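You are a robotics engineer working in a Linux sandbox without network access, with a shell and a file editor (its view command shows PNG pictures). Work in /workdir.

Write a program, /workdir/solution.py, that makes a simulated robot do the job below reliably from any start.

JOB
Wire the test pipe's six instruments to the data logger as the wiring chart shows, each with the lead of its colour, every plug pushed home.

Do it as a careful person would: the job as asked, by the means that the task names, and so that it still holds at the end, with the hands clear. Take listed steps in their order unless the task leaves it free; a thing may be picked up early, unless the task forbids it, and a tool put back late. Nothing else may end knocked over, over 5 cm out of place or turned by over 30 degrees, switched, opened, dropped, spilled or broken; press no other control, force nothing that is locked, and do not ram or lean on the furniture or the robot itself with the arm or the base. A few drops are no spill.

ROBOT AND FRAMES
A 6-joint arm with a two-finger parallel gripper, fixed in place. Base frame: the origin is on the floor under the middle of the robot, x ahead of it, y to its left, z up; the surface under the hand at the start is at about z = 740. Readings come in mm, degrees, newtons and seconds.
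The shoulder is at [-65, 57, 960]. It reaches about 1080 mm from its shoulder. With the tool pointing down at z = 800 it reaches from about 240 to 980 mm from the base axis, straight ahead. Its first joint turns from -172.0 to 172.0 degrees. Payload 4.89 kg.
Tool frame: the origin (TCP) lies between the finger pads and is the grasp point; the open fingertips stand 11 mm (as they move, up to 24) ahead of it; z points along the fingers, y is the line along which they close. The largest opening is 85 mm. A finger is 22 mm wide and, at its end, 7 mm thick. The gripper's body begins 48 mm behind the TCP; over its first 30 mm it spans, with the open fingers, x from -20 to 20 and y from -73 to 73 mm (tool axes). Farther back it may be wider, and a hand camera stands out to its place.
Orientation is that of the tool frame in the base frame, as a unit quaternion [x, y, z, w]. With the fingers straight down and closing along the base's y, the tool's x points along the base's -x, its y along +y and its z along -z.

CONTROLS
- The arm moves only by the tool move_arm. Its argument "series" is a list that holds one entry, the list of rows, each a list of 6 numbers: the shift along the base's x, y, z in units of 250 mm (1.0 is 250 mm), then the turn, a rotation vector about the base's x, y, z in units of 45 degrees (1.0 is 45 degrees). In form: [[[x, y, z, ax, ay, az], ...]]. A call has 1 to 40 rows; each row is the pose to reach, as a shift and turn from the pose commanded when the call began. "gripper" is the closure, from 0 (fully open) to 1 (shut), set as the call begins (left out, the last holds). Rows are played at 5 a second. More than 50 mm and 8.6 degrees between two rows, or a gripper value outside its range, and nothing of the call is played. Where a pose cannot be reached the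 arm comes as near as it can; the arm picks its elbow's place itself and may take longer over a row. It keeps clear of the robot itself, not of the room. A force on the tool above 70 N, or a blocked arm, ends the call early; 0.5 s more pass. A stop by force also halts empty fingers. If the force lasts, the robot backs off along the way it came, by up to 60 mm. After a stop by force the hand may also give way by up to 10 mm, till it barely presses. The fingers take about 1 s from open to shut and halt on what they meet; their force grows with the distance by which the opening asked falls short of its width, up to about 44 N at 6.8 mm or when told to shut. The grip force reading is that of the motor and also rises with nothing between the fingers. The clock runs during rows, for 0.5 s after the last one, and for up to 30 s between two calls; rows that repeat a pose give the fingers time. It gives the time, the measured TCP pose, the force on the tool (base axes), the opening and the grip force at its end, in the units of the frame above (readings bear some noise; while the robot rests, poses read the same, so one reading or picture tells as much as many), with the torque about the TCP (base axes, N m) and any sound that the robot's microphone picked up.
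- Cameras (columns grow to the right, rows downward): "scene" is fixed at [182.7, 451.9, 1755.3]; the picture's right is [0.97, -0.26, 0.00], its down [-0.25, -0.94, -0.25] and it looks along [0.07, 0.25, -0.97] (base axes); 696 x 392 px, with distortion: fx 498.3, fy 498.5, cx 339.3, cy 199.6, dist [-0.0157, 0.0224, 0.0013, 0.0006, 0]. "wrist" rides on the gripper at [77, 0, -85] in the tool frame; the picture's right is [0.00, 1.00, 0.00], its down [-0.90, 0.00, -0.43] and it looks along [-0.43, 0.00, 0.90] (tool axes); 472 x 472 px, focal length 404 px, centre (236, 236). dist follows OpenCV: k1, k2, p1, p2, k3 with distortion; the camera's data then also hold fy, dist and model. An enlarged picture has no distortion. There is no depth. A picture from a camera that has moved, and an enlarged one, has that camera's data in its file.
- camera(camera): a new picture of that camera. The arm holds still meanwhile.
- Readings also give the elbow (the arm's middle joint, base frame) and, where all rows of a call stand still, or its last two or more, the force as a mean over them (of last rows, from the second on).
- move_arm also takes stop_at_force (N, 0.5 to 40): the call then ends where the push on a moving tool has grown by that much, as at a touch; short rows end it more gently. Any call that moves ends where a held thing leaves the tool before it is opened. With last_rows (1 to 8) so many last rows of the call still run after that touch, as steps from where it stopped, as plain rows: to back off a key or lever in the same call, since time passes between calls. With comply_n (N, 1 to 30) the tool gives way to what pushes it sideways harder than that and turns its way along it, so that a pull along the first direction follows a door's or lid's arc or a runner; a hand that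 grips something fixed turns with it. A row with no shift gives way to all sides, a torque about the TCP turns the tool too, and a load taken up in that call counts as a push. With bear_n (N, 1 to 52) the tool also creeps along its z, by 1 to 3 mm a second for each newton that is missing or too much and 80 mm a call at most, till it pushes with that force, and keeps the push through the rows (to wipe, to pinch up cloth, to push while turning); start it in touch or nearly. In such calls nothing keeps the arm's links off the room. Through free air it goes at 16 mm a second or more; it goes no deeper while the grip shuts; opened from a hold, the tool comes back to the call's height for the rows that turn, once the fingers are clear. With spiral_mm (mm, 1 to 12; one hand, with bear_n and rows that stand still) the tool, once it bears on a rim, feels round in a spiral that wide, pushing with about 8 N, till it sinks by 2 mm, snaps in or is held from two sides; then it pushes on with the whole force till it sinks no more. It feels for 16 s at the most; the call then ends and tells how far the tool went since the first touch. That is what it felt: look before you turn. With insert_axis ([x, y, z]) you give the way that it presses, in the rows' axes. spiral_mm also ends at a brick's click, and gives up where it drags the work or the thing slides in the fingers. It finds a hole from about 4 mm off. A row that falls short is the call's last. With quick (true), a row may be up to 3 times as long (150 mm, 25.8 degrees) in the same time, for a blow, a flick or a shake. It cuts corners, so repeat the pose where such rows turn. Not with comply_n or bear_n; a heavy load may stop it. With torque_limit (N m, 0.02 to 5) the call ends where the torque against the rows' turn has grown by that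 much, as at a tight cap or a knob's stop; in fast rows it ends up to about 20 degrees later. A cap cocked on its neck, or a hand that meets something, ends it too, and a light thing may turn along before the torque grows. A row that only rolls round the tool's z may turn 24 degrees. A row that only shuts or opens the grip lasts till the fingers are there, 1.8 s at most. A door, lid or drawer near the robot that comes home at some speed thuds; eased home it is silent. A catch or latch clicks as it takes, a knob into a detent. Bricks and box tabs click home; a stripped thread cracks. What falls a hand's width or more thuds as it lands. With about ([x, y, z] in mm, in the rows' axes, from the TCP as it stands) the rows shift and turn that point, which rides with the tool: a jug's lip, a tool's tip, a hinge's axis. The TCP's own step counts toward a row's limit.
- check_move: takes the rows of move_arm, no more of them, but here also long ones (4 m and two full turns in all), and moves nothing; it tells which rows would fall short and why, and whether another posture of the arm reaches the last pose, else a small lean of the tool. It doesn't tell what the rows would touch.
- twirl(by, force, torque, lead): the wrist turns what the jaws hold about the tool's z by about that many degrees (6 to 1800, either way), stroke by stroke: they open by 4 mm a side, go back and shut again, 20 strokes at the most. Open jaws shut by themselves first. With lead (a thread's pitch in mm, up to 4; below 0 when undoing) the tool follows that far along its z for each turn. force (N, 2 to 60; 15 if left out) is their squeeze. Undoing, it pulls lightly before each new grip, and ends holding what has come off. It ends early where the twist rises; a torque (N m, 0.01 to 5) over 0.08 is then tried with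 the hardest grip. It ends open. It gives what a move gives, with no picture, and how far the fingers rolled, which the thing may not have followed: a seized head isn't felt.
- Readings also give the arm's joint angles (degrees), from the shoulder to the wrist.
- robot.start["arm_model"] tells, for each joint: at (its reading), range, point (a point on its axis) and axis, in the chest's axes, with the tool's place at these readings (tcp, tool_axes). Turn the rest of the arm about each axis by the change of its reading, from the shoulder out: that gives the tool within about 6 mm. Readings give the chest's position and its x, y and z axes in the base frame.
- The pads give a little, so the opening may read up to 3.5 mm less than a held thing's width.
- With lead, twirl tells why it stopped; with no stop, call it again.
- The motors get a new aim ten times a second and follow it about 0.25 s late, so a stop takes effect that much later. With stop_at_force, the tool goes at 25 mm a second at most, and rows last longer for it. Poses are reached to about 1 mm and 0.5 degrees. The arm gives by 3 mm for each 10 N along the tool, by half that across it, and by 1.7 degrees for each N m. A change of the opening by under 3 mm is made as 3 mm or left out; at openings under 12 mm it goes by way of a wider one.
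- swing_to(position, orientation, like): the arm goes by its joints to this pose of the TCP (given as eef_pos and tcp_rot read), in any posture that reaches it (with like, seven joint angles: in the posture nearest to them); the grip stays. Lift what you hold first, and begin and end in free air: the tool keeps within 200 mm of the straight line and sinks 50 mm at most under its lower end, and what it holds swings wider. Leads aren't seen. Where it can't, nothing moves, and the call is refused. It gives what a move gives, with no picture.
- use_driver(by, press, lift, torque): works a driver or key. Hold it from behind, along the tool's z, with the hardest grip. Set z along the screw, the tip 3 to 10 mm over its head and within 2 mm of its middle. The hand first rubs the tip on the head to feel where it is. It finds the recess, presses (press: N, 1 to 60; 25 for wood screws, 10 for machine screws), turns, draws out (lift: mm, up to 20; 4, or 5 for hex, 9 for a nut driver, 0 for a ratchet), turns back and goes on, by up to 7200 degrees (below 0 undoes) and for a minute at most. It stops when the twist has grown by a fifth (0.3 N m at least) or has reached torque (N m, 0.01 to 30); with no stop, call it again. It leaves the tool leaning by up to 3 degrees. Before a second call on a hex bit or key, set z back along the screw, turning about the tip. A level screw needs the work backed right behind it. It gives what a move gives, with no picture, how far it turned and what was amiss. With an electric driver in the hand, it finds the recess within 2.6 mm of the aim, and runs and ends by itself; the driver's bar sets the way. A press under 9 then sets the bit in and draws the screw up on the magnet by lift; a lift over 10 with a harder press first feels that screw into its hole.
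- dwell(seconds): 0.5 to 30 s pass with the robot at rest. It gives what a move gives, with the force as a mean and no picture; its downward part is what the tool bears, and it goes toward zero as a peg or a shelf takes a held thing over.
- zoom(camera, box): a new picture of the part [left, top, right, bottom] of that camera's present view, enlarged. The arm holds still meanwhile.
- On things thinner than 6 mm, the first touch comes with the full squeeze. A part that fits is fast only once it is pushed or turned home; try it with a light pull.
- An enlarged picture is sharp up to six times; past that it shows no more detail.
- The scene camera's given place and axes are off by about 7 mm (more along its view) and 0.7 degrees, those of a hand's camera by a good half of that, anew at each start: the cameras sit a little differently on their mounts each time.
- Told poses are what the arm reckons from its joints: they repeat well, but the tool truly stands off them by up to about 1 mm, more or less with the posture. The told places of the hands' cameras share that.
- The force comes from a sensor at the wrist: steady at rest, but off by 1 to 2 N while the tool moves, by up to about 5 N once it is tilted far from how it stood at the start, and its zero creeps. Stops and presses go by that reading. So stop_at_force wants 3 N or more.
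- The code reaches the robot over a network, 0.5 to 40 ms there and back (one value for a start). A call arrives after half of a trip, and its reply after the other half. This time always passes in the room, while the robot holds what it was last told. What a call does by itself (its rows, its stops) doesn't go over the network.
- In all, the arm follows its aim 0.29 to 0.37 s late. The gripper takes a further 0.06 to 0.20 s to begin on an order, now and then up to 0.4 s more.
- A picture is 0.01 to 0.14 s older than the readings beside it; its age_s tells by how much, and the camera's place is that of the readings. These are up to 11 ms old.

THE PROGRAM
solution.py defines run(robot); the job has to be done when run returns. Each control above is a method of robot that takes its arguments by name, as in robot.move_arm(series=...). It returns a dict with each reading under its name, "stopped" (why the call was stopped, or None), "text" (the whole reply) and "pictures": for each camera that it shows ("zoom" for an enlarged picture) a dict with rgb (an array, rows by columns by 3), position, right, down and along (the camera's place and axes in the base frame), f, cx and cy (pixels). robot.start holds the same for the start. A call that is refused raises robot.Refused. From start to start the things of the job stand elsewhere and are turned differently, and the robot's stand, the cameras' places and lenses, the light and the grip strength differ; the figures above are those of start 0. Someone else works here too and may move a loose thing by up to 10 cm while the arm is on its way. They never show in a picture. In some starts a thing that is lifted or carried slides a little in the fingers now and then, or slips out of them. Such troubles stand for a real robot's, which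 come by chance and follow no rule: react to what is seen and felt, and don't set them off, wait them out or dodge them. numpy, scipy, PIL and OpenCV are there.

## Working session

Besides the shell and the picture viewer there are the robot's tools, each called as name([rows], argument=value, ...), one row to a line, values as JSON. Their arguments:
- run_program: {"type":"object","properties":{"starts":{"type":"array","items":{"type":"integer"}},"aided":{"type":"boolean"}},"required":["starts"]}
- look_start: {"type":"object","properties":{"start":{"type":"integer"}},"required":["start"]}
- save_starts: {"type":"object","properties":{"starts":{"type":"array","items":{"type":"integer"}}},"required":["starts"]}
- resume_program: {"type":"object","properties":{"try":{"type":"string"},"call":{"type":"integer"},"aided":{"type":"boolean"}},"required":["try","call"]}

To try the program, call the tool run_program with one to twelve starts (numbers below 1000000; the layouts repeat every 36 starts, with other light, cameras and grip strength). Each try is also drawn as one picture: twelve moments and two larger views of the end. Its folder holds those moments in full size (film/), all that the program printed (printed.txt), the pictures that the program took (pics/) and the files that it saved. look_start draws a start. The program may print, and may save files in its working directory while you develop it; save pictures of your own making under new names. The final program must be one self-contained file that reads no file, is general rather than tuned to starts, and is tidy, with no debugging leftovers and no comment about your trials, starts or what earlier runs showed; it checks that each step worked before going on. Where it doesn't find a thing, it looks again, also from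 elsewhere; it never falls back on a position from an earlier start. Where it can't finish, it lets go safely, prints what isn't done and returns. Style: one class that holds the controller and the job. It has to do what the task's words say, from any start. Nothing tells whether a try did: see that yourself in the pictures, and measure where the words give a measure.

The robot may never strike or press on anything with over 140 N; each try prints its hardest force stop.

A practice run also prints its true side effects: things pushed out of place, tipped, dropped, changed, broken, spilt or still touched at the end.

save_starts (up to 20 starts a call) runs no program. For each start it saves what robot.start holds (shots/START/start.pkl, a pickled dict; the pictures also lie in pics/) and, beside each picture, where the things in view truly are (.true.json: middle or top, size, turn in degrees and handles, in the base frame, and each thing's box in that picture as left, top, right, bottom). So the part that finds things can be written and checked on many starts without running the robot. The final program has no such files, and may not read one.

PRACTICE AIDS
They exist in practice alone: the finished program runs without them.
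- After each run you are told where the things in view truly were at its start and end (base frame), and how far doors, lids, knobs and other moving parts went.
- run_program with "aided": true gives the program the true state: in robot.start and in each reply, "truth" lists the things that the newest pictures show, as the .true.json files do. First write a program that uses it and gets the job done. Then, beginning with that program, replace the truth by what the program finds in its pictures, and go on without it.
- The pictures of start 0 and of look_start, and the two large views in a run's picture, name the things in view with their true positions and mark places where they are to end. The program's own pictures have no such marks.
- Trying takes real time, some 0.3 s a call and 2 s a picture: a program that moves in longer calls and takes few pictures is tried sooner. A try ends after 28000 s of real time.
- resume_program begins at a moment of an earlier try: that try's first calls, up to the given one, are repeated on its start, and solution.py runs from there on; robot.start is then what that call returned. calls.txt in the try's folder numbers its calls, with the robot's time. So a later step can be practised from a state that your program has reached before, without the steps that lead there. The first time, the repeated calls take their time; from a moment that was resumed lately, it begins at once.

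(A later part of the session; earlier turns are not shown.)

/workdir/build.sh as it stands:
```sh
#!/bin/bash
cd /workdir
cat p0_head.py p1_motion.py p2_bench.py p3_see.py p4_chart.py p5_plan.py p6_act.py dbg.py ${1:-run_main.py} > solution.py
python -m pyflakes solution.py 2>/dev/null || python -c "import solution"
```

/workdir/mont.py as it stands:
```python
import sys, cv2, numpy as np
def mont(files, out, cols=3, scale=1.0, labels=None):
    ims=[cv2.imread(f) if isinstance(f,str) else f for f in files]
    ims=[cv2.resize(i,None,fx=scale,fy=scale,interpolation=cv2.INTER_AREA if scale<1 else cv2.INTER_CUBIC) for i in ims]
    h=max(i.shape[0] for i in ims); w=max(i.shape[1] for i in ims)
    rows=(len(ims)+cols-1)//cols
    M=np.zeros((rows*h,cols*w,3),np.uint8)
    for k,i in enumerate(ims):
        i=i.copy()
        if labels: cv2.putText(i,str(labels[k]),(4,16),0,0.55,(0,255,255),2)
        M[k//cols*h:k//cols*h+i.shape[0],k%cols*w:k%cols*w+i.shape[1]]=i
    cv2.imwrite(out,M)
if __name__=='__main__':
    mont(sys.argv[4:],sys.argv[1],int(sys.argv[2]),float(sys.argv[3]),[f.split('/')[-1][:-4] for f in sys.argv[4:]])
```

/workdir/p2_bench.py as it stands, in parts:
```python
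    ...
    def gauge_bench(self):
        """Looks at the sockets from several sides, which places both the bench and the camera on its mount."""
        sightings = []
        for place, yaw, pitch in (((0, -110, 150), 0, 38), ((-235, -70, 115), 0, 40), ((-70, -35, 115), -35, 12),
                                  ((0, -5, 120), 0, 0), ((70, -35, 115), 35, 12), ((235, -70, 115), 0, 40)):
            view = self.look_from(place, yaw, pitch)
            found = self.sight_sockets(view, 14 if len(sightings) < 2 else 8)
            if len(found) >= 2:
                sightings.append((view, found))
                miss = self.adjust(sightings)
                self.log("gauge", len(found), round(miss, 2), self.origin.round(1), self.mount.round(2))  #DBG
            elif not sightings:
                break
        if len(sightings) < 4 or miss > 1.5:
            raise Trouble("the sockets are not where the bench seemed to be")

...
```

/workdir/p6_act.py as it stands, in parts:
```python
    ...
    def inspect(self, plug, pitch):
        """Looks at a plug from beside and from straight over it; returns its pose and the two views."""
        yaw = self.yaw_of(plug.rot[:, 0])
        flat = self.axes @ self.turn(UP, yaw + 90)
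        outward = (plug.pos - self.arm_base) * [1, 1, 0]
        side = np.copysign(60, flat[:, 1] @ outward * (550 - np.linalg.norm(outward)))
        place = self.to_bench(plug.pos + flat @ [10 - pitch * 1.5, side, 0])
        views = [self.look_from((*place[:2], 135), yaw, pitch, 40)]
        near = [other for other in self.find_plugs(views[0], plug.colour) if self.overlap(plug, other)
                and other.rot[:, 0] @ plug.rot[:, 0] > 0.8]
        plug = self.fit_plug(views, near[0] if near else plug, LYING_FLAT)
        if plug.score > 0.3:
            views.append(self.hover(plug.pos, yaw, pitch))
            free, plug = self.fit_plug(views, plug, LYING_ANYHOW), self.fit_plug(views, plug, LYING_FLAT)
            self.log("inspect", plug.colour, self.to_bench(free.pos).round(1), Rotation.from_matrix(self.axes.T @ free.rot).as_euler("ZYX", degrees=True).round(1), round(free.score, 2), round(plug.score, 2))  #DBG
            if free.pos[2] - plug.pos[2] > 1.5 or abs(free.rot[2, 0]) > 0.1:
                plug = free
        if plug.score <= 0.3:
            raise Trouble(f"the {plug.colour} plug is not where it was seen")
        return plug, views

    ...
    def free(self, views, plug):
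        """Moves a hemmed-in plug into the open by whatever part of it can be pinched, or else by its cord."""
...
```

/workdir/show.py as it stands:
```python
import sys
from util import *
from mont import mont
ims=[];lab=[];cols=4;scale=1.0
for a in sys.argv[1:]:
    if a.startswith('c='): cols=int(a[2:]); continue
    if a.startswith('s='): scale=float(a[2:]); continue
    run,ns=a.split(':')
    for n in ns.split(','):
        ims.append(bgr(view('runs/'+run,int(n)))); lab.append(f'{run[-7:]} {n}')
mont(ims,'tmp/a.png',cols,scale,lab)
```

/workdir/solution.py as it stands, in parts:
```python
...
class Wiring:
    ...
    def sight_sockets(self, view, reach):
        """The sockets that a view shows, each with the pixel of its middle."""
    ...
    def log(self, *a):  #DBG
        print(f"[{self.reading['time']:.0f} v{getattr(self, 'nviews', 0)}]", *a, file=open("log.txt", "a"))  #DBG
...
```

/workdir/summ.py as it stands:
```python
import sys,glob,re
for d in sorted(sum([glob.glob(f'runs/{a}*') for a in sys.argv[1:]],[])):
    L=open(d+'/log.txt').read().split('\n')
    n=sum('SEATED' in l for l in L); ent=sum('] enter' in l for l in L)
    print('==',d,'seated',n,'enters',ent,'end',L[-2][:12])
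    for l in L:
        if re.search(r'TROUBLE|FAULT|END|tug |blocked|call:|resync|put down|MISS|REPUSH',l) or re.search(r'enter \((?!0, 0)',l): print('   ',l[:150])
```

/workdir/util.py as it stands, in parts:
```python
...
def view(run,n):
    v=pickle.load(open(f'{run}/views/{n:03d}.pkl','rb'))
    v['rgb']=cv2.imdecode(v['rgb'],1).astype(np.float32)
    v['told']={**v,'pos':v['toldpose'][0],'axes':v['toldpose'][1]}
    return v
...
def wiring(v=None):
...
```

```bash
cd /workdir && ./build.sh && ls runs | tail -4; sed -n 1,12p runs/024_start2/log.txt | cut -c1-160; awk -F'[][ ]' '$2>585 && $2<720' runs/024_start2/log.txt | cut -c1-200
```

```text
027_start34
028_start34
029_start34
030_start27
[4 v1] bench [472. 667.] 0.95 [471. 689.  45.]
[8 v2] bench [472. 667.] 0.92 [471. 689.  44.]
[11 v3] gauge 6 0.03 [465.3 691.3 740.2] [ 0.   -0.57  0.28  0.02 -0.05 -0.09]
[15 v4] gauge 3 0.09 [466.  692.7 739.9] [ 0.22  0.91  1.46  0.24  0.06 -0.29]
[29 v8] gauge 3 0.14 [467.2 691.5 739.2] [-0.74  3.4   2.41  0.92 -0.13 -0.15]
[34 v9] bench [517. 625.] 0.85 [468. 692.  45.]
[38 v10] bench [517. 625.] 0.92 [471. 689.  44.]
[42 v11] gauge 6 0.04 [465.2 691.5 740.2] [ 0.   -0.66  0.33  0.03 -0.05 -0.11]
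[46 v12] gauge 3 0.13 [466.7 693.4 739.9] [ 0.01  1.4   2.28  0.29  0.06 -0.32]
[50 v13] gauge 4 0.08 [472.7 701.4 740.3] [ 0.7   4.62 10.82 -0.08  0.24 -0.3 ]
[52 v14] gauge 4 0.1 [473.5 701.  741.2] [ 1.19  6.36 10.6   0.1  -0.06 -0.29]
[55 v15] gauge 4 0.19 [473.1 700.6 740.5] [ 0.84  5.87 10.76  0.18  0.   -0.21]
[589 v79] places r(-193,-234,-1|0.99) r(-274,-241,-7|0.98) o(42,-247,5|0.99) o(140,-304,12|0.99) b(-212,-301,125|0.96) w(146,-242,5|0.97) w(201,-235,1|0.96) {'blue': 0}
[589 v79] options b(-212,-301,125|0.96)>-180:0.25 o(140,-304,12|0.99)>240:5.44 w(201,-235,1|0.96)>300:5.56 r(-193,-234,-1|0.99)>-100:5.61 o(42,-247,5|0.99)>60:5.75 w(146,-242,5|0.97)>100:5.79 r(-274,-
[600 v81] inspect blue [-211.  -299.     7.9] [-147.     2.   -19.5] 0.95 0.28
[600 v81] TROUBLE the blue plug is not where it was seen
[612 v84] places r(-194,-234,0|0.98) r(-274,-241,-8|0.98) o(41,-247,5|0.99) o(139,-304,13|0.98) b(-212,-301,125|0.96) w(146,-242,5|0.97) w(201,-235,1|0.94) {'blue': 0}
[612 v84] options b(-212,-301,125|0.96)>-180:0.96 o(139,-304,13|0.98)>240:5.50 w(201,-235,1|0.94)>300:5.51 r(-194,-234,0|0.98)>-100:5.61 w(146,-242,5|0.97)>100:5.74 r(-274,-241,-8|0.98)>-300:5.80 o(41
[622 v86] inspect blue [-211.  -299.     8.2] [-146.9    1.8  -19.3] 0.97 0.25
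[628 v86] grasp [-208.4 -296.9   30.1] 0.24 [0.4 0.2 0.2] [0.4 0.2 0.4] 16.1 34.2
[645 v87] held [-1.28  0.82 -0.03] [-0.1  0.   0.3] 0.86
[645 v87] held [ 0.09  0.77 -1.96] [-0.1 -2.9  0.3] 0.86
[645 v87] jut 3.2
[650 v87] enter (0, 0) 1.7 [-0.6  1. ] [  1.3 -14.8   3.5]
[652 v88] held [-0.04  0.07 -0.01] [-0.1 -0.   0.4] 0.86
[652 v88] held [ 0.87  0.02 -1.33] [-0.1 -2.3  0.4] 0.86
[652 v88] jut 3.1
[657 v88] enter (0, 2) 1.7 [-0.5  1. ] [ -1.2 -12.    0.7]
[659 v89] held [-0.04 -0.26 -0.01] [-0.1 -0.   0.6] 0.89
[659 v89] held [ 1.   -0.31 -1.48] [-0.1 -2.2  0.6] 0.87
[659 v89] jut 3.1
[659 v89] tip 7
[664 v89] enter (0, 0) 0.4 [-0.5  2. ] [  1.4 -15.6   5.5]
[666 v90] held [-0.26  0.05 -0.01] [-0.1 -0.   0.5] 0.89
[666 v90] held [ 0.65  0.02 -1.31] [-0.1 -2.1  0.5] 0.87
[666 v90] jut 2.8
[672 v90] enter (0, -2) -1.0 [ 0.2 -2.3] [  2.1 -19.9   4.1]
[674 v91] held [ 0.62  0.29 -0.  ] [-0.1 -0.   0.3] 0.89
[674 v91] held [ 1.57  0.26 -1.31] [-0.1 -1.8  0.4] 0.89
[674 v91] jut 3.4
[674 v91] tip -7
[679 v91] enter (0, 0) 2.0 [-0.6 -1.8] [  1.9 -11.   -1.8]
[682 v92] held [-0.4  -0.35 -0.02] [-0.1  0.   0.3] 0.94
[682 v92] held [ 0.44 -0.35 -1.2 ] [-0.1 -1.4  0.4] 0.94
[682 v92] jut 3.0
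[682 v92] tip 14
[686 v92] enter (0, 0) -0.3 [-0.1 -0.5] [  1.7 -18.8   3.2]
[689 v93] held [-0.52  0.14 -0.01] [-0.1 -0.   0.6] 0.89
[689 v93] held [ 0.13  0.11 -0.97] [-0.1 -2.   0.6] 0.89
[689 v93] jut 2.5
[694 v93] enter (2.5, 0) -1.7 [1.8 0.4] [  2.  -20.4   4.1]
[696 v94] held [ 0.04  0.11 -0.01] [-0.1  0.   0.5] 0.89
[696 v94] held [ 0.94  0.09 -1.15] [-0.1 -0.8  0.5] 0.89
[696 v94] jut 2.5
[701 v94] enter (-2.5, 0) -1.6 [-2.9 -0.2] [  4.1 -22.5   4.3]
[704 v95] held [ 0.36  0.01 -0.01] [-0.1  0.   0.5] 0.89
[704 v95] held [ 1.17 -0.01 -1.05] [-0.1 -1.   0.5] 0.89
[704 v95] jut 2.9
[704 v95] TROUBLE (held) the blue plug does not go into reference meter
[704 v95] put down [-163.  -80.    6.]
[713 v95]   call: stopped in row 3: the force on the tool changed by None [0.2 0.6 0.5]
[715 v96] TROUBLE the blue plug does not go into reference meter
```

```bash
cd /workdir && python summ.py 024_start31 024_start50 024_start56 024_start81 024_start7 024_start9 | grep -v "row 17" | cut -c1-170 | head -70
```

```text
== runs/024_start31 seated 12 enters 16 end [1130 v144] 
    [695 v85] TROUBLE (held) the green plug does not go into port 3
    [695 v85] put down [-21. -80.   7.]
    [704 v85]   call: stopped in row 3: the force on the tool changed by None [0.6 0.3 0.4]
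    [705 v86] TROUBLE the green plug does not go into port 3
    [1130 v144] END []
== runs/024_start50 seated 12 enters 20 end [1363 v172] 
    [5 v1]   resync [-3.273e+02 -5.200e+01 -3.000e-01] ["out of reach, approached as far as the arm can: row 1 (row 1: the arm would meet the robot's body
    [14 v2]   resync [-310.   -48.5   -0.5] ["out of reach, approached as far as the arm can: row 1 (row 1: the arm would meet the robot's body; short by 
    [22 v2]   resync [  3.8  -9.4 -43.6] ["out of reach, approached as far as the arm can: row 12 (row 12: the arm would meet the robot's body; short by 4
    [30 v2]   resync [  0.7  -5.8 -69.7] ["out of reach, approached as far as the arm can: row 11 (row 11: the arm would meet the robot's body; short by 4
    [37 v2]   resync [  0.1  -0.2 -52. ] ["out of reach, approached as far as the arm can: row 7 (row 7: the arm would meet the robot's body; short by 5.0
    [44 v2]   resync [ -0.4   0.4 -62.8] ["out of reach, approached as far as the arm can: row 10 (row 10: the arm would meet the robot's body; short by 3
    [528 v61] TROUBLE the fingers did not shut on what they were meant to
    [561 v66] TROUBLE the fingers did not shut on what they were meant to
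    [589 v71] blocked 0.9831875884532929
    [589 v71] tug green 0.74 8 [ 179. -241.   12.] 64 -20 [-50.  52.   0.]
    [623 v76] tug green 0.67 15 [  88. -201.    4.] -88 0 [-102.   -3.    0.]
    [762 v92] enter (0, 2) -4.3 [-0.3  2.1] [ -0.4 -30.8   5.4]
    [778 v94] enter (0, -2) -3.0 [-0.  -1.8] [  0.3 -31.1   7.2]
    [801 v97] enter (2.5, 0) -3.1 [ 2.7 -0.4] [  0.6 -29.9   7.4]
    [808 v98] enter (-2.5, 0) -3.2 [-2.5 -0.2] [  0.  -30.2   6.6]
    [811 v99] TROUBLE (held) the white plug sits badly in the fingers
    [811 v99] put down [298. -80.   6.]
    [820 v99]   call: stopped in row 3: the force on the tool changed by None [0.7 0.7 0.9]
    [821 v100] TROUBLE the white plug sits badly in the fingers
    [1363 v172] END []
== runs/024_start56 seated 12 enters 12 end [1019 v133] 
    [1019 v133] END []
== runs/024_start7 seated 12 enters 12 end [986 v129] E
    [986 v129] END []
== runs/024_start81 seated 12 enters 12 end [1019 v129] 
    [1019 v129] END []
== runs/024_start9 seated 12 enters 12 end [1037 v136] 
    [480 v60] TROUBLE (held) the green plug sits badly in the fingers
    [480 v60] put down [180. -80.   6.]
    [491 v61] TROUBLE the green plug sits badly in the fingers
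    [1037 v136] END []
== runs/024_start91 seated 0 enters 0 end [38 v0] END 
    [2 v0]   resync [ 4.000e-01  1.000e-01 -1.177e+02] ["out of reach, approached as far as the arm can: row 3 (row 3: the arm would meet the robot's body
    [8 v0]   resync [ 20.1 -39.7 -84.5] ["out of reach, approached as far as the arm can: row 8 (row 8: the arm would meet the robot's body; short by 6.0 
    [14 v0]   resync [  7.3 -35.8 -99.6] ["out of reach, approached as far as the arm can: row 6 (row 6: the arm would meet the robot's body; short by 7.0
    [20 v0]   resync [  13.2  -15.6 -109.9] ["out of reach, approached as far as the arm can: row 4 (row 4: the arm would meet the robot's body; short by 
    [25 v0]   resync [  0.    0.6 -95.5] ["out of reach, approached as far as the arm can: row 4 (row 4: the arm would meet the robot's body; short by 7.0
    [30 v0]   resync [-1.000e-01  1.000e-01 -1.162e+02] ["out of reach, approached as far as the arm can: row 2 (row 2: the arm would meet the robot's bod
    [38 v0] END ['inlet pressure', 'inlet temperature', 'reference meter', 'port 1', 'port 2', 'port 3', 'port 4', 'port 5', 'port 6', 'test meter', 'outl
```

```bash
cd /workdir && awk -F'[][ ]' '$2>500 && $2<770' runs/024_start50/log.txt | grep -v "places\|] push" | cut -c1-170; awk -F'[][ ]' '$2>625 && $2<700' runs/024_start31/log.txt | grep -v "places" | cut -c1-150; python show.py 024_start50:61,66,71,89,90,91 024_start31:80,81 c=4 s=0.7
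```

```text
[510 v59] options g(231,-262,-117|0.98)>180:0.05 b(-178,-243,7|0.99)>20:4.13 y(-55,-241,5|0.98)>-60:4.35 y(-147,-246,4|0.99)>-240:4.53 o(17,-243,-1|0.99)>60:4.65 b(-236,-
[521 v61] inspect green [ 228.5 -259.3   10.1] [-22.9   7.   27.1] 1.0 0.47
[528 v61] grasp [ 227.4 -258.7   29.4] 0.06 [0.1 0.6 1.4] [0.1 0.6 1.6] 19.2 35.5
[528 v61] TROUBLE the fingers did not shut on what they were meant to
[543 v64] options g(228,-262,-120|0.98)>180:1.19 y(-54,-241,3|0.98)>-60:4.33 o(17,-243,-1|0.97)>60:4.65 y(-149,-246,7|0.98)>-240:4.68 b(-236,-239,-0|0.98)>-180:5.00 o(108
[554 v66] inspect green [ 225.8 -259.9    9.5] [-25.7   6.7  25.7] 1.0 0.5
[561 v66] grasp [ 224.9 -259.2   29.6] 0.53 [0.7 0.3 1.1] [0.5 0.3 1. ] 19.6 36.1
[561 v66] TROUBLE the fingers did not shut on what they were meant to
[577 v69] options g(225,-264,-121|0.98)>180:2.35 b(-177,-243,5|0.98)>20:4.13 y(-55,-240,5|0.99)>-60:4.35 y(-147,-245,5|0.99)>-240:4.53 o(18,-243,-1|0.99)>60:4.65 b(-236,-
[589 v71] inspect green [ 221.7 -261.9   10.4] [-26.2   7.1  24.9] 0.98 0.47
[589 v71] blocked 0.9831875884532929
[589 v71] tug green 0.74 8 [ 179. -241.   12.] 64 -20 [-50.  52.   0.]
[602 v72]   call: stopped in row 17: the force on the tool changed b None [-0.4  1.1  1.8]
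[604 v72] grasp [ 179.4 -239.6   25.1] 0.41 [-0.4  1.1  1.8] [-0.1  1.1  1.2] 2.4 36.1
[608 v72] tugged [1.1 0.5 0.6] 2.4
[623 v76] options g(178,-202,-96|0.96)>180:3.10 b(-178,-243,7|0.99)>20:4.13 y(-55,-241,5|0.99)>-60:4.34 y(-148,-246,7|0.99)>-240:4.53 o(17,-243,-1|0.98)>60:4.65 b(-236,-2
[623 v76] tug green 0.67 15 [  88. -201.    4.] -88 0 [-102.   -3.    0.]
[638 v77] grasp [  88.3 -197.8   24.8] 0.4 [-0.3  0.3  3.8] [0.9 1.4 3.4] 2.4 36.3
[644 v77] tugged [0.4 0.5 0.6] 2.4
[660 v81] options g(71,-202,-89|0.98)>180:2.81 w(157,-197,10|0.95)>300:4.01 b(-177,-243,6|0.98)>20:4.13 y(-55,-241,4|0.98)>-60:4.35 y(-147,-246,5|0.99)>-240:4.53 o(18,-24
[670 v83] inspect green [  70.7 -200.1    5.8] [ 0.2  0.4 -1.4] 0.98 0.98
[677 v83] grasp [  66.  -200.2   26.9] 0.02 [0.6 0.9 0.7] [0.4 0.9 1.4] 15.1 35.7
[691 v84] held [1.29 0.18 0.02] [-0.  -0.   0.1] 0.79
[691 v84] held [ 1.96  0.15 -1.48] [-0.  -5.3  0.1] 0.81
[691 v84] jut 6.3
[697 v84] enter (0, 0) 4.7 [0.2 0.4] [ 0.3 -5.2  2.5]
[702 v84] SEATED green test meter False
[708 v85] seat test meter [ 0.19  0.06 -0.01] 0.91
[718 v88] options w(157,-197,10|0.96)>300:4.01 b(-178,-243,7|0.98)>20:4.13 y(-55,-241,5|0.98)>-60:4.34 y(-148,-246,7|0.98)>-240:4.53 o(18,-243,-1|0.99)>60:4.65 b(-236,-23
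[728 v90] inspect white [ 156.9 -197.7   11.4] [101.4   1.   10.6] 0.82 0.89
[735 v90] grasp [ 158.  -200.9   31.3] 0.02 [0.3 0.6 0.4] [0.4 0.5 0.8] 13.2 35.6
[750 v91] held [-2.06  0.25 -0.05] [-0.   0.  -0.2] 0.63
[750 v91] held [ 0.53  0.22 -1.42] [ 0.   7.4 -0.2] 0.62
[750 v91] jut 2.2
[755 v91] enter (0, 0) -3.5 [-0.4 -0.2] [ -0.1 -33.1   5.8]
[757 v92] held [-0.23  0.22 -0.02] [-0.   0.  -0.2] 0.7
[757 v92] held [ 1.51  0.2  -1.02] [ 0.   4.6 -0.2] 0.67
[757 v92] jut 2.0
[762 v92] enter (0, 2) -4.3 [-0.3  2.1] [ -0.4 -30.8   5.4]
[765 v93] held [-0.08 -0.2  -0.01] [ 0.   0.  -0.2] 0.69
[765 v93] held [ 1.62 -0.23 -0.74] [ 0.   5.8 -0.2] 0.62
[765 v93] jut 1.9
[765 v93] tip 7
[628 v80] inspect green [ 247.5 -199.5    5.3] [90.6 -0.3 -0.8] 0.99 0.99
[635 v80] grasp [ 247.5 -204.    26.6] 0.02 [0.8 0.7 0.4] [0.8 0.8 0.5] 15.2 33.0
[654 v81] held [ 0.11  0.88 -0.  ] [-0.1 -0.   0.1] 0.88
[654 v81] held [ 0.1   0.86 -1.3 ] [-0.  -9.   0.2] 0.89
[654 v81] jut 4.6
[658 v81] enter (0, 0) 3.9 [ 0.1 -1.2] [-1.3 -3.8 -2.7]
[661 v81] push 2 6.0 [-0.1 -0.8] [  1.6 -21.3   5. ] None
[662 v81] push 5 4.9 [-0.1 -0.7] [  2.1 -27.9   6.3] None
[664 v81] push 8 3.9 [-0.4 -0.4] [  2.3 -33.6   7.4] None
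[667 v82] held [-0.41 -0.18 -0.01] [-0.  -0.   0.3] 0.9
[667 v82] held [ 0.38 -0.23 -1.8 ] [-0.  -6.3  0.4] 0.9
[667 v82] jut 4.2
[667 v82] tip 7
[672 v82] enter (0, 0) -0.2 [-0.1  0.4] [  0.8 -18.8   3.4]
[675 v83] held [0.43 0.22 0.  ] [-0.  -0.   0.1] 0.91
[675 v83] held [ 0.81  0.2  -1.55] [-0.  -7.3  0.2] 0.94
[675 v83] jut 4.6
[675 v83] tip -7
[680 v83] enter (0, 0) 3.1 [-0.3 -2.9] [ 0.5 -4.4 -2.5]
[682 v83] push 2 7.1 [-0.4 -2.4] [  3.7 -25.6   7.1] None
[683 v83] push 5 6.8 [-0.4 -2.1] [  3.6 -32.8   7.7] None
[687 v84] held [ 0.18 -0.22  0.  ] [-0.  -0.   0.4] 0.9
[687 v84] held [ 1.07 -0.25 -1.58] [-0.  -4.2  0.5] 0.9
[687 v84] jut 4.8
[687 v84] tip 14
[692 v84] enter (0, 0) 1.1 [-0.1 -0.1] [  0.7 -15.3   3.5]
[695 v85] held [-0.53 -0.01 -0.01] [-0.  -0.   0.1] 0.89
[695 v85] held [ 0.5  -0.04 -1.96] [-0.  -5.6  0.1] 0.87
[695 v85] jut 4.3
[695 v85] TROUBLE (held) the green plug does not go into port 3
[695 v85] put down [-21. -80.   7.]
```

View /workdir/tmp/a.png

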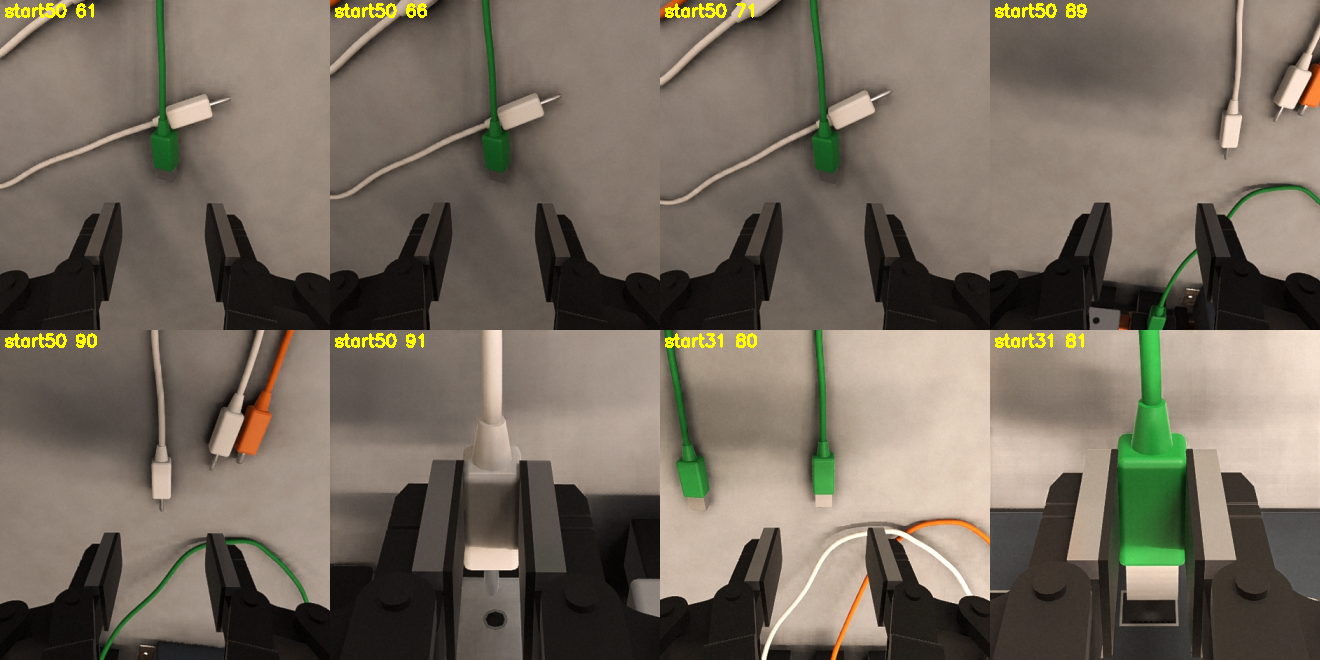

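```bash
cd /workdir && python - <<'E'
import glob,re,numpy as np
for f in sorted(glob.glob('runs/0[12][0-9]_*/log.txt')):
    if int(f[5:8])<13: continue
    L=open(f).read().split('\n')
    for i,l in enumerate(L):
        m=re.search(r'inspect (\w+) \[(.*?)\] \[(.*?)\] (\S+) (\S+)',l)
        if not m: continue
        p=np.array(m[2].split(),float); e=np.array(m[3].split(),float); a,b=float(m[4]),float(m[5])
        if p[2]>8 or abs(e[1])>5.7 or a>b+0.2:
            nxt=[x for x in L[i+1:i+8] if '] enter' in x or 'TROUBLE' in x or 'blocked' in x][:1]
            print(f[5:-8],m[1][:3],p[2],e[1:].round(),a,b,'|',re.sub(r'\[\d+ v\d+\] ','',nxt[0])[:42] if nxt else '')
E
cat > t_gauge.py <<'E'
from util import *
import solution as S
run='runs/024_start2'
for n in (5,6,7):
    v=view(run,n); w=wiring(v)
    print(n,[(r,len(w.sight_sockets(v,r))) for r in (8,14,20,26)])
E
python t_gauge.py; grep -h "] gauge" runs/02[04]_*/log.txt | awk '{print $4}' | sort | uniq -c; for d in runs/02[04]_* runs/015_*; do grep "] gauge" $d/log.txt | tail -1 | sed 's/.*\] \[//' ; done | awk '{gsub(/[\[\]]/,""); printf "%s,%s,%s  ",$1,$2,$3}'
```

```text
013_start11 gre 7.8 [7. 0.] 0.97 0.83 | enter (0, 0) 5.5 [ 0.2 -0. ] [-1.6 -5.1 -0
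013_start12 red 7.9 [8. 2.] 1.0 0.71 | enter (0, 0) 3.5 [-0.3 -0.5] [ 0.5 -7.8  0
013_start12 gre 7.9 [9. 2.] 0.95 0.75 | enter (0, 0) 4.1 [-0.3 -0.8] [ 0.6 -6.5 -0
013_start2 blu 9.1 [  2. -21.] 0.95 0.46 | enter (0, 0) 0.9 [-0.7  1.5] [  1.2 -15.6 
013_start2 gre 8.2 [10.  1.] 0.96 0.72 | enter (0, 0) 3.3 [-0.6 -1.5] [ 0.5 -8.9 -2
013_start27 ora 8.4 [ 8. -4.] 0.98 0.81 | enter (0, 0) 3.4 [-0.3  0.1] [ 0.5 -6.1  1
013_start27 gre 7.8 [-1. 20.] 0.92 0.49 | TROUBLE the fingers met something on the w
013_start27 gre 7.4 [-2. -8.] 1.0 0.73 | enter (0, 0) 3.4 [-0.   0.9] [-0.  -7.1  3
013_start27 yel 8.3 [ 2. -2.] 0.93 0.74 | blocked inf
013_start27 yel 9.0 [ 4. -1.] 0.91 0.66 | blocked inf
013_start27 yel 8.8 [ 2. -2.] 0.92 0.67 | blocked inf
013_start27 yel 8.4 [7. 2.] 0.92 0.62 | enter (0, 0) 4.0 [-0.1  0.8] [-0.1 -5.3  1
013_start34 gre 8.3 [11.  2.] 0.84 0.66 | blocked inf
013_start4 gre 10.9 [ 9. 20.] 1.0 0.45 | enter (0, 0) 0.9 [0.1 1.7] [ -0.6 -16.8   
013_start4 blu 7.8 [9. 0.] 1.0 0.78 | TROUBLE (held) a cord hangs over the blue 
013_start4 blu 13.4 [ -6. -10.] 0.97 0.31 | TROUBLE (held) a cord hangs over the blue 
013_start4 blu 8.1 [4. 0.] 0.99 0.89 | blocked 0.8150000000000001
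013_start6 red 7.7 [10. -0.] 1.0 0.75 | enter (0, 0) 4.1 [-0.1 -1. ] [ 0.8 -8.3 -0
013_start7 gre 11.7 [ 9. 22.] 1.0 0.38 | enter (0, 0) 4.7 [0.2 2. ] [-0.9 -6.9  4.1
013_start8 gre 8.8 [9. 1.] 0.93 0.66 | enter (0, 0) 5.2 [-0.3 -0. ] [-0.  -3.6 -0
015_start14 yel 8.7 [-1.  6.] 0.98 0.93 | enter (0, 0) -1.3 [0.2 0.6] [  2.4 -23.1  
015_start14 yel 5.3 [7. 2.] 0.92 0.92 | enter (0, 0) 4.5 [-0.2 -0.7] [-1.8 -4.4 -0
015_start15 gre 9.4 [-4.  0.] 0.82 0.77 | TROUBLE the fingers did not shut on what t
015_start15 gre 8.9 [-4.  1.] 0.84 0.74 | blocked 0.8150000000000001
015_start15 gre 8.4 [ 3. -0.] 0.77 0.68 | blocked 0.8188481712341309
015_start15 gre 9.0 [  1. -22.] 0.92 0.62 | TROUBLE the fingers did not shut on what t
015_start15 gre 8.5 [  2. -18.] 0.91 0.75 | TROUBLE the fingers did not shut on what t
015_start15 gre 7.6 [  2. -17.] 0.84 0.43 | TROUBLE the fingers did not shut on what t
015_start15 gre 7.5 [  3. -16.] 0.85 0.18 | TROUBLE the green plug is not where it was
015_start16 ora 8.9 [13.  1.] 0.98 0.65 | enter (0, 0) 3.9 [-0.2 -0.2] [ 0.8 -5.4  1
015_start17 yel 8.5 [-1. -2.] 0.67 0.66 | blocked 1.0894842863082885
015_start17 yel 9.2 [ 0. -3.] 0.64 0.61 | blocked 2.1333293437957765
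015_start19 whi 9.6 [12. -0.] 1.0 0.39 | enter (0, 0) 4.4 [0.1 0.2] [-0.9 -5.1  2.5
015_start19 gre 8.3 [-1. -1.] 0.85 0.85 | TROUBLE the fingers did not shut on what t
015_start19 gre 8.7 [-1. -1.] 0.9 0.82 | TROUBLE the fingers did not shut on what t
015_start19 gre 8.5 [-1. -1.] 0.88 0.87 | TROUBLE the fingers did not shut on what t
015_start19 gre 8.4 [-1. -1.] 0.86 0.87 | TROUBLE the fingers did not shut on what t
015_start19 gre 8.4 [-1. -1.] 0.86 0.89 | TROUBLE the fingers did not shut on what t
015_start19 gre 8.2 [-1. -2.] 0.86 0.9 | blocked 0.875
015_start19 gre 8.9 [-0. -1.] 0.89 0.89 | TROUBLE the fingers did not shut on what t
015_start19 gre 8.2 [-1. -1.] 0.9 0.85 | TROUBLE the fingers did not shut on what t
015_start19 gre 8.4 [-0. -0.] 0.87 0.87 | TROUBLE the fingers did not shut on what t
015_start19 gre 8.2 [-0. -0.] 0.84 0.77 | TROUBLE the fingers did not shut on what t
015_start19 gre 8.1 [0. 0.] 0.91 0.89 | blocked 0.8150000000000001
015_start19 gre 8.7 [ 0. -0.] 0.89 0.85 | blocked 0.8150000000000001
015_start20 gre 6.8 [-1. 13.] 0.79 0.56 | blocked 0.8919665390253068
015_start20 gre 6.8 [8. 1.] 0.98 0.93 | enter (0, 0) 4.9 [-0.6 -1.3] [ 0.  -3.3 -1
015_start27 ora 6.8 [7. 1.] 0.97 0.97 | enter (0, 0) 6.3 [0.5 0.1] [ 0.1 -1.8  0.2
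015_start27 gre 7.3 [ 6. -4.] 0.88 0.83 | enter (0, 0) 4.8 [-0.  -0.2] [ 0.4 -5.9  1
015_start27 whi 12.7 [ 8. 10.] 0.61 0.52 | enter (0, 0) -2.4 [0.1 1. ] [ -1.2 -25.7  
015_start34 gre 7.6 [ 7. -1.] 0.92 0.82 | TROUBLE (held) the green plug did not arri
015_start34 gre 13.0 [2. 6.] 0.26 0.14 | TROUBLE the green plug is not where it was
015_start34 gre 9.2 [ 11. -13.] 0.29 0.15 | TROUBLE the green plug is not where it was
015_start34 gre 10.8 [ 12. -13.] 0.28 0.14 | TROUBLE the green plug is not where it was
015_start34 gre 8.7 [ 11. -13.] 0.29 0.16 | TROUBLE the green plug is not where it was
015_start34 gre 12.4 [-2. -3.] 0.23 0.13 | TROUBLE the green plug is not where it was
015_start34 gre 8.4 [ 11. -13.] 0.29 0.2 | TROUBLE the green plug is not where it was
015_start34 gre 9.3 [ 10. -12.] 0.25 0.19 | TROUBLE the green plug is not where it was
015_start34 gre 8.6 [ 11. -13.] 0.29 0.18 | TROUBLE the green plug is not where it was
015_start34 gre 9.3 [ 12. -13.] 0.29 0.19 | TROUBLE the green plug is not where it was
015_start34 gre 9.4 [ 10. -12.] 0.27 0.2 | TROUBLE the green plug is not where it was
015_start34 gre 8.3 [ 12. -13.] 0.27 0.2 | TROUBLE the green plug is not where it was
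015_start34 gre 8.5 [ 12. -13.] 0.31 0.19 | TROUBLE the fingers met something on the w
015_start34 gre 17.3 [-11.  14.] 0.55 0.23 | TROUBLE the fingers did not shut on what t
015_start34 gre 13.1 [ 0. -8.] 0.54 0.18 | blocked 1.1373851060867308
015_start34 gre 10.8 [9. 6.] 0.35 0.12 | blocked 1.212960603237152
015_start34 gre 10.2 [11. -4.] 0.34 0.14 | blocked 1.2508302652835845
015_start34 gre 11.7 [8. 1.] 0.41 0.17 | blocked 1.2866198444366455
015_start34 gre 11.4 [8. 3.] 0.38 0.2 | blocked 1.2279768013954162
015_start34 gre 10.8 [6. 4.] 0.38 0.22 | blocked 1.2165718698501586
015_start34 gre 11.9 [6. 4.] 0.34 0.18 | blocked 1.0953379034996031
015_start34 gre 10.7 [6. 4.] 0.37 0.23 | blocked 1.1936424994468688
015_start34 gre 11.6 [8. 2.] 0.35 0.19 | blocked 1.0408679008483888
015_start34 gre 6.7 [ 9. -7.] 0.24 0.23 | TROUBLE the green plug is not where it was
015_start34 gre 11.7 [7. 3.] 0.39 0.21 | blocked 1.25463623046875
017_start15 gre 8.2 [-2.  1.] 0.86 0.79 | TROUBLE (held) the green plug lies on its 
018_start15 gre 8.1 [-1.  0.] 0.8 0.83 | 
019_start19 gre 8.1 [-2. -2.] 0.87 0.87 | 
020_start21 yel 7.7 [7. 1.] 1.0 0.9 | enter (0, 0) 4.7 [-0.2 -1. ] [-0.2 -5.2 -1
020_start23 gre 11.0 [ 9. 22.] 0.99 0.44 | enter (0, 0) 4.6 [0.1 1.7] [-0.  -5.2  1.4
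020_start25 gre 9.4 [11.  2.] 0.92 0.6 | enter (0, 0) 3.9 [0.  0.3] [ 0.  -8.5  0.8
020_start26 gre 8.5 [10.  4.] 0.87 0.72 | enter (0, 0) 4.0 [-0.4 -1.2] [-0.9 -4.1 -1
020_start28 gre 8.4 [ 7. 16.] 0.94 0.64 | enter (0, 0) 5.5 [-0.1  0.4] [-0.1 -3.9  2
020_start29 yel 6.4 [8. 0.] 0.98 0.97 | enter (0, 0) 5.2 [-0.3 -0.7] [-0.4 -2.7 -1
020_start32 gre 10.3 [10. 22.] 1.0 0.45 | enter (0, 0) 1.1 [-0.1  1.2] [  0.7 -16.9 
020_start33 gre 6.8 [ 9. -0.] 0.87 0.74 | enter (0, 0) 4.4 [-0.7 -1.6] [ 0.1 -4.8 -3
020_start35 gre 7.4 [7. 0.] 0.99 0.93 | enter (0, 0) 4.1 [-0.5 -0.4] [-2.1 -7.   0
020_start35 whi 10.0 [ 0. 12.] 0.8 0.84 | enter (0, 0) -2.7 [0.4 0.5] [  0.8 -28.5  
020_start35 yel 9.9 [-6.  4.] 0.94 0.56 | blocked inf
024_start14 red 6.7 [7. 1.] 1.0 0.95 | enter (0, 0) 3.6 [-0.2 -1.2] [ 1.3 -5.7 -1
024_start14 gre 9.9 [10. 20.] 1.0 0.54 | enter (0, 0) 6.1 [-0.5  0.5] [ 0.8 -4.8  1
024_start2 gre 9.1 [12.  5.] 0.98 0.7 | enter (0, 0) 4.2 [-0.1 -1.2] [-0.1 -5.8 -0
024_start2 blu 7.9 [  2. -20.] 0.95 0.28 | TROUBLE the blue plug is not where it was 
024_start2 blu 8.2 [  2. -19.] 0.97 0.25 | enter (0, 0) 1.7 [-0.6  1. ] [  1.3 -14.8 
024_start22 red 7.4 [6. 1.] 1.0 0.87 | enter (0, 0) 3.9 [-0.2 -0.5] [ 2.8 -8.9 -0
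024_start27 gre 5.6 [ 7. -1.] 0.93 0.93 | blocked inf
024_start27 gre 6.6 [ 6. -0.] 0.93 0.93 | blocked inf
024_start27 gre 7.4 [ 6. -1.] 0.96 0.94 | blocked inf
024_start27 gre 8.4 [ 6. -1.] 0.97 0.87 | blocked inf
024_start27 whi 8.2 [-5.  3.] 0.96 0.96 | blocked inf
024_start27 gre 8.5 [ -7. -14.] 0.54 0.44 | blocked inf
024_start27 ora 5.7 [ 17. -13.] 0.37 0.31 | blocked inf
024_start27 gre 9.8 [-4. -1.] 0.48 0.38 | blocked inf
024_start27 ora 2.1 [10. 11.] 0.38 0.28 | blocked inf
024_start27 gre 10.9 [-7.  0.] 0.57 0.36 | blocked inf
024_start27 ora 6.2 [16.  2.] 0.32 0.28 | blocked inf
024_start27 gre 11.0 [-5. -3.] 0.49 0.34 | blocked inf
024_start27 ora 1.7 [10. 10.] 0.48 0.27 | blocked inf
024_start27 gre 11.1 [-6. -1.] 0.58 0.33 | blocked inf
024_start27 ora 1.8 [16. 16.] 0.37 0.3 | blocked inf
024_start34 gre 7.9 [ 9. 11.] 0.88 0.6 | blocked inf
024_start34 gre 10.5 [10. 21.] 0.91 0.48 | blocked inf
024_start34 gre 15.2 [2. 7.] 0.91 0.04 | blocked inf
024_start50 red 7.4 [7. 1.] 1.0 0.89 | enter (0, 0) 3.8 [ 0.1 -0.6] [ 1.3 -5.5  0
024_start50 gre 10.1 [ 7. 27.] 1.0 0.47 | TROUBLE the fingers did not shut on what t
024_start50 gre 9.5 [ 7. 26.] 1.0 0.5 | TROUBLE the fingers did not shut on what t
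024_start50 gre 10.4 [ 7. 25.] 0.98 0.47 | blocked 0.9831875884532929
024_start50 whi 11.4 [ 1. 11.] 0.82 0.89 | enter (0, 0) -3.5 [-0.4 -0.2] [ -0.1 -33.1
024_start50 blu 7.7 [8. 1.] 0.98 0.81 | enter (0, 0) 4.6 [-0.4 -0.7] [-0.1 -4.5 -0
024_start56 gre 10.8 [ 9. 22.] 0.99 0.46 | enter (0, 0) 4.6 [-0.1  1.8] [-0.8 -5.4  5
024_start7 gre 12.0 [ 8. 26.] 1.0 0.39 | enter (0, 0) 5.8 [0.1 0.9] [-1.8 -4.7  1.5
024_start81 blu 8.0 [8. 0.] 1.0 0.77 | enter (0, 0) 4.4 [ 0.2 -0.6] [ 2.7 -6.8  1
024_start9 gre 10.0 [11. 15.] 0.86 0.57 | TROUBLE (held) the green plug sits badly i
027_start34 whi 8.1 [-4.  0.] 1.0 0.95 | blocked inf
028_start34 whi 6.9 [ 6. -1.] 1.0 0.98 | blocked inf
028_start34 whi 8.6 [12. -1.] 1.0 0.68 | blocked inf
028_start34 whi 6.8 [ 6. -1.] 1.0 0.97 | blocked inf
5 [(8, 0), (14, 4), (20, 4), (26, 4)]
6 [(8, 0), (14, 4), (20, 4), (26, 3)]
7 [(8, 0), (14, 4), (20, 4), (26, 4)]
     49 3
     72 4
      3 5
     16 6
-3.02,-2.32,-4.58  0.45,2.61,-5.14  1.97,1.24,4.97  -5.93,0.61,-8.45  2.1,-4.69,-4.92  -5.6,5.51,5.57  -2.13,1.49,2.17  -0.99,4.16,4.63  -0.05,1.72,-3.27  0.83,-1.13,-0.01  -0.83,0.72,-0.87  -2.56,-1.85,0.39  -2.45,-4.14,-3.33  1.46,6.11,11.45  1.09,-0.7,-1.01  0.2,4.24,-5.6  0.3,1.07,-3.42  -5.15,2.17,-5.21  1.29,-0.52,-5.05  -0.7,-0.05,1.57  0.65,0.36,-2.05  1.34,-1.36,0.28  -7.44,-5.07,7.18  -2.47,1.36,3.17  1.1,-4.29,-1.86  1.46,-1.1,10.76  -2.23,-3.88,-3.63  1.5,2.94,0.51  -0.66,-1.23,0.52  -2.42,-1.53,0.97  0.18,-1.27,5.  -0.,-0.11,-2.52  1.04,4.23,-5.75  -5.3,2.66,-5.6  0.46,-3.31,2.93  
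```

```bash
cd /workdir && python - <<'E'
s=open('p6_act.py').read()
old="""            if free.pos[2] - plug.pos[2] > 1.5 or abs(free.rot[2, 0]) > 0.1:
"""
assert old in s
s=s.replace(old,"""            if free.score > plug.score + (0 if abs(free.rot[2, 0]) > 0.1 else 0.1):
""")
open('p6_act.py','w').write(s)
s=open('p2_bench.py').read()
old="self.sight_sockets(view, 14 if len(sightings) < 2 else 8)"
assert old in s
s=s.replace(old,"self.sight_sockets(view, 16 if len(sightings) < 3 else 8) or self.sight_sockets(view, 26)")
open('p2_bench.py','w').write(s)
E
./build.sh
```

```text
(no output)
```

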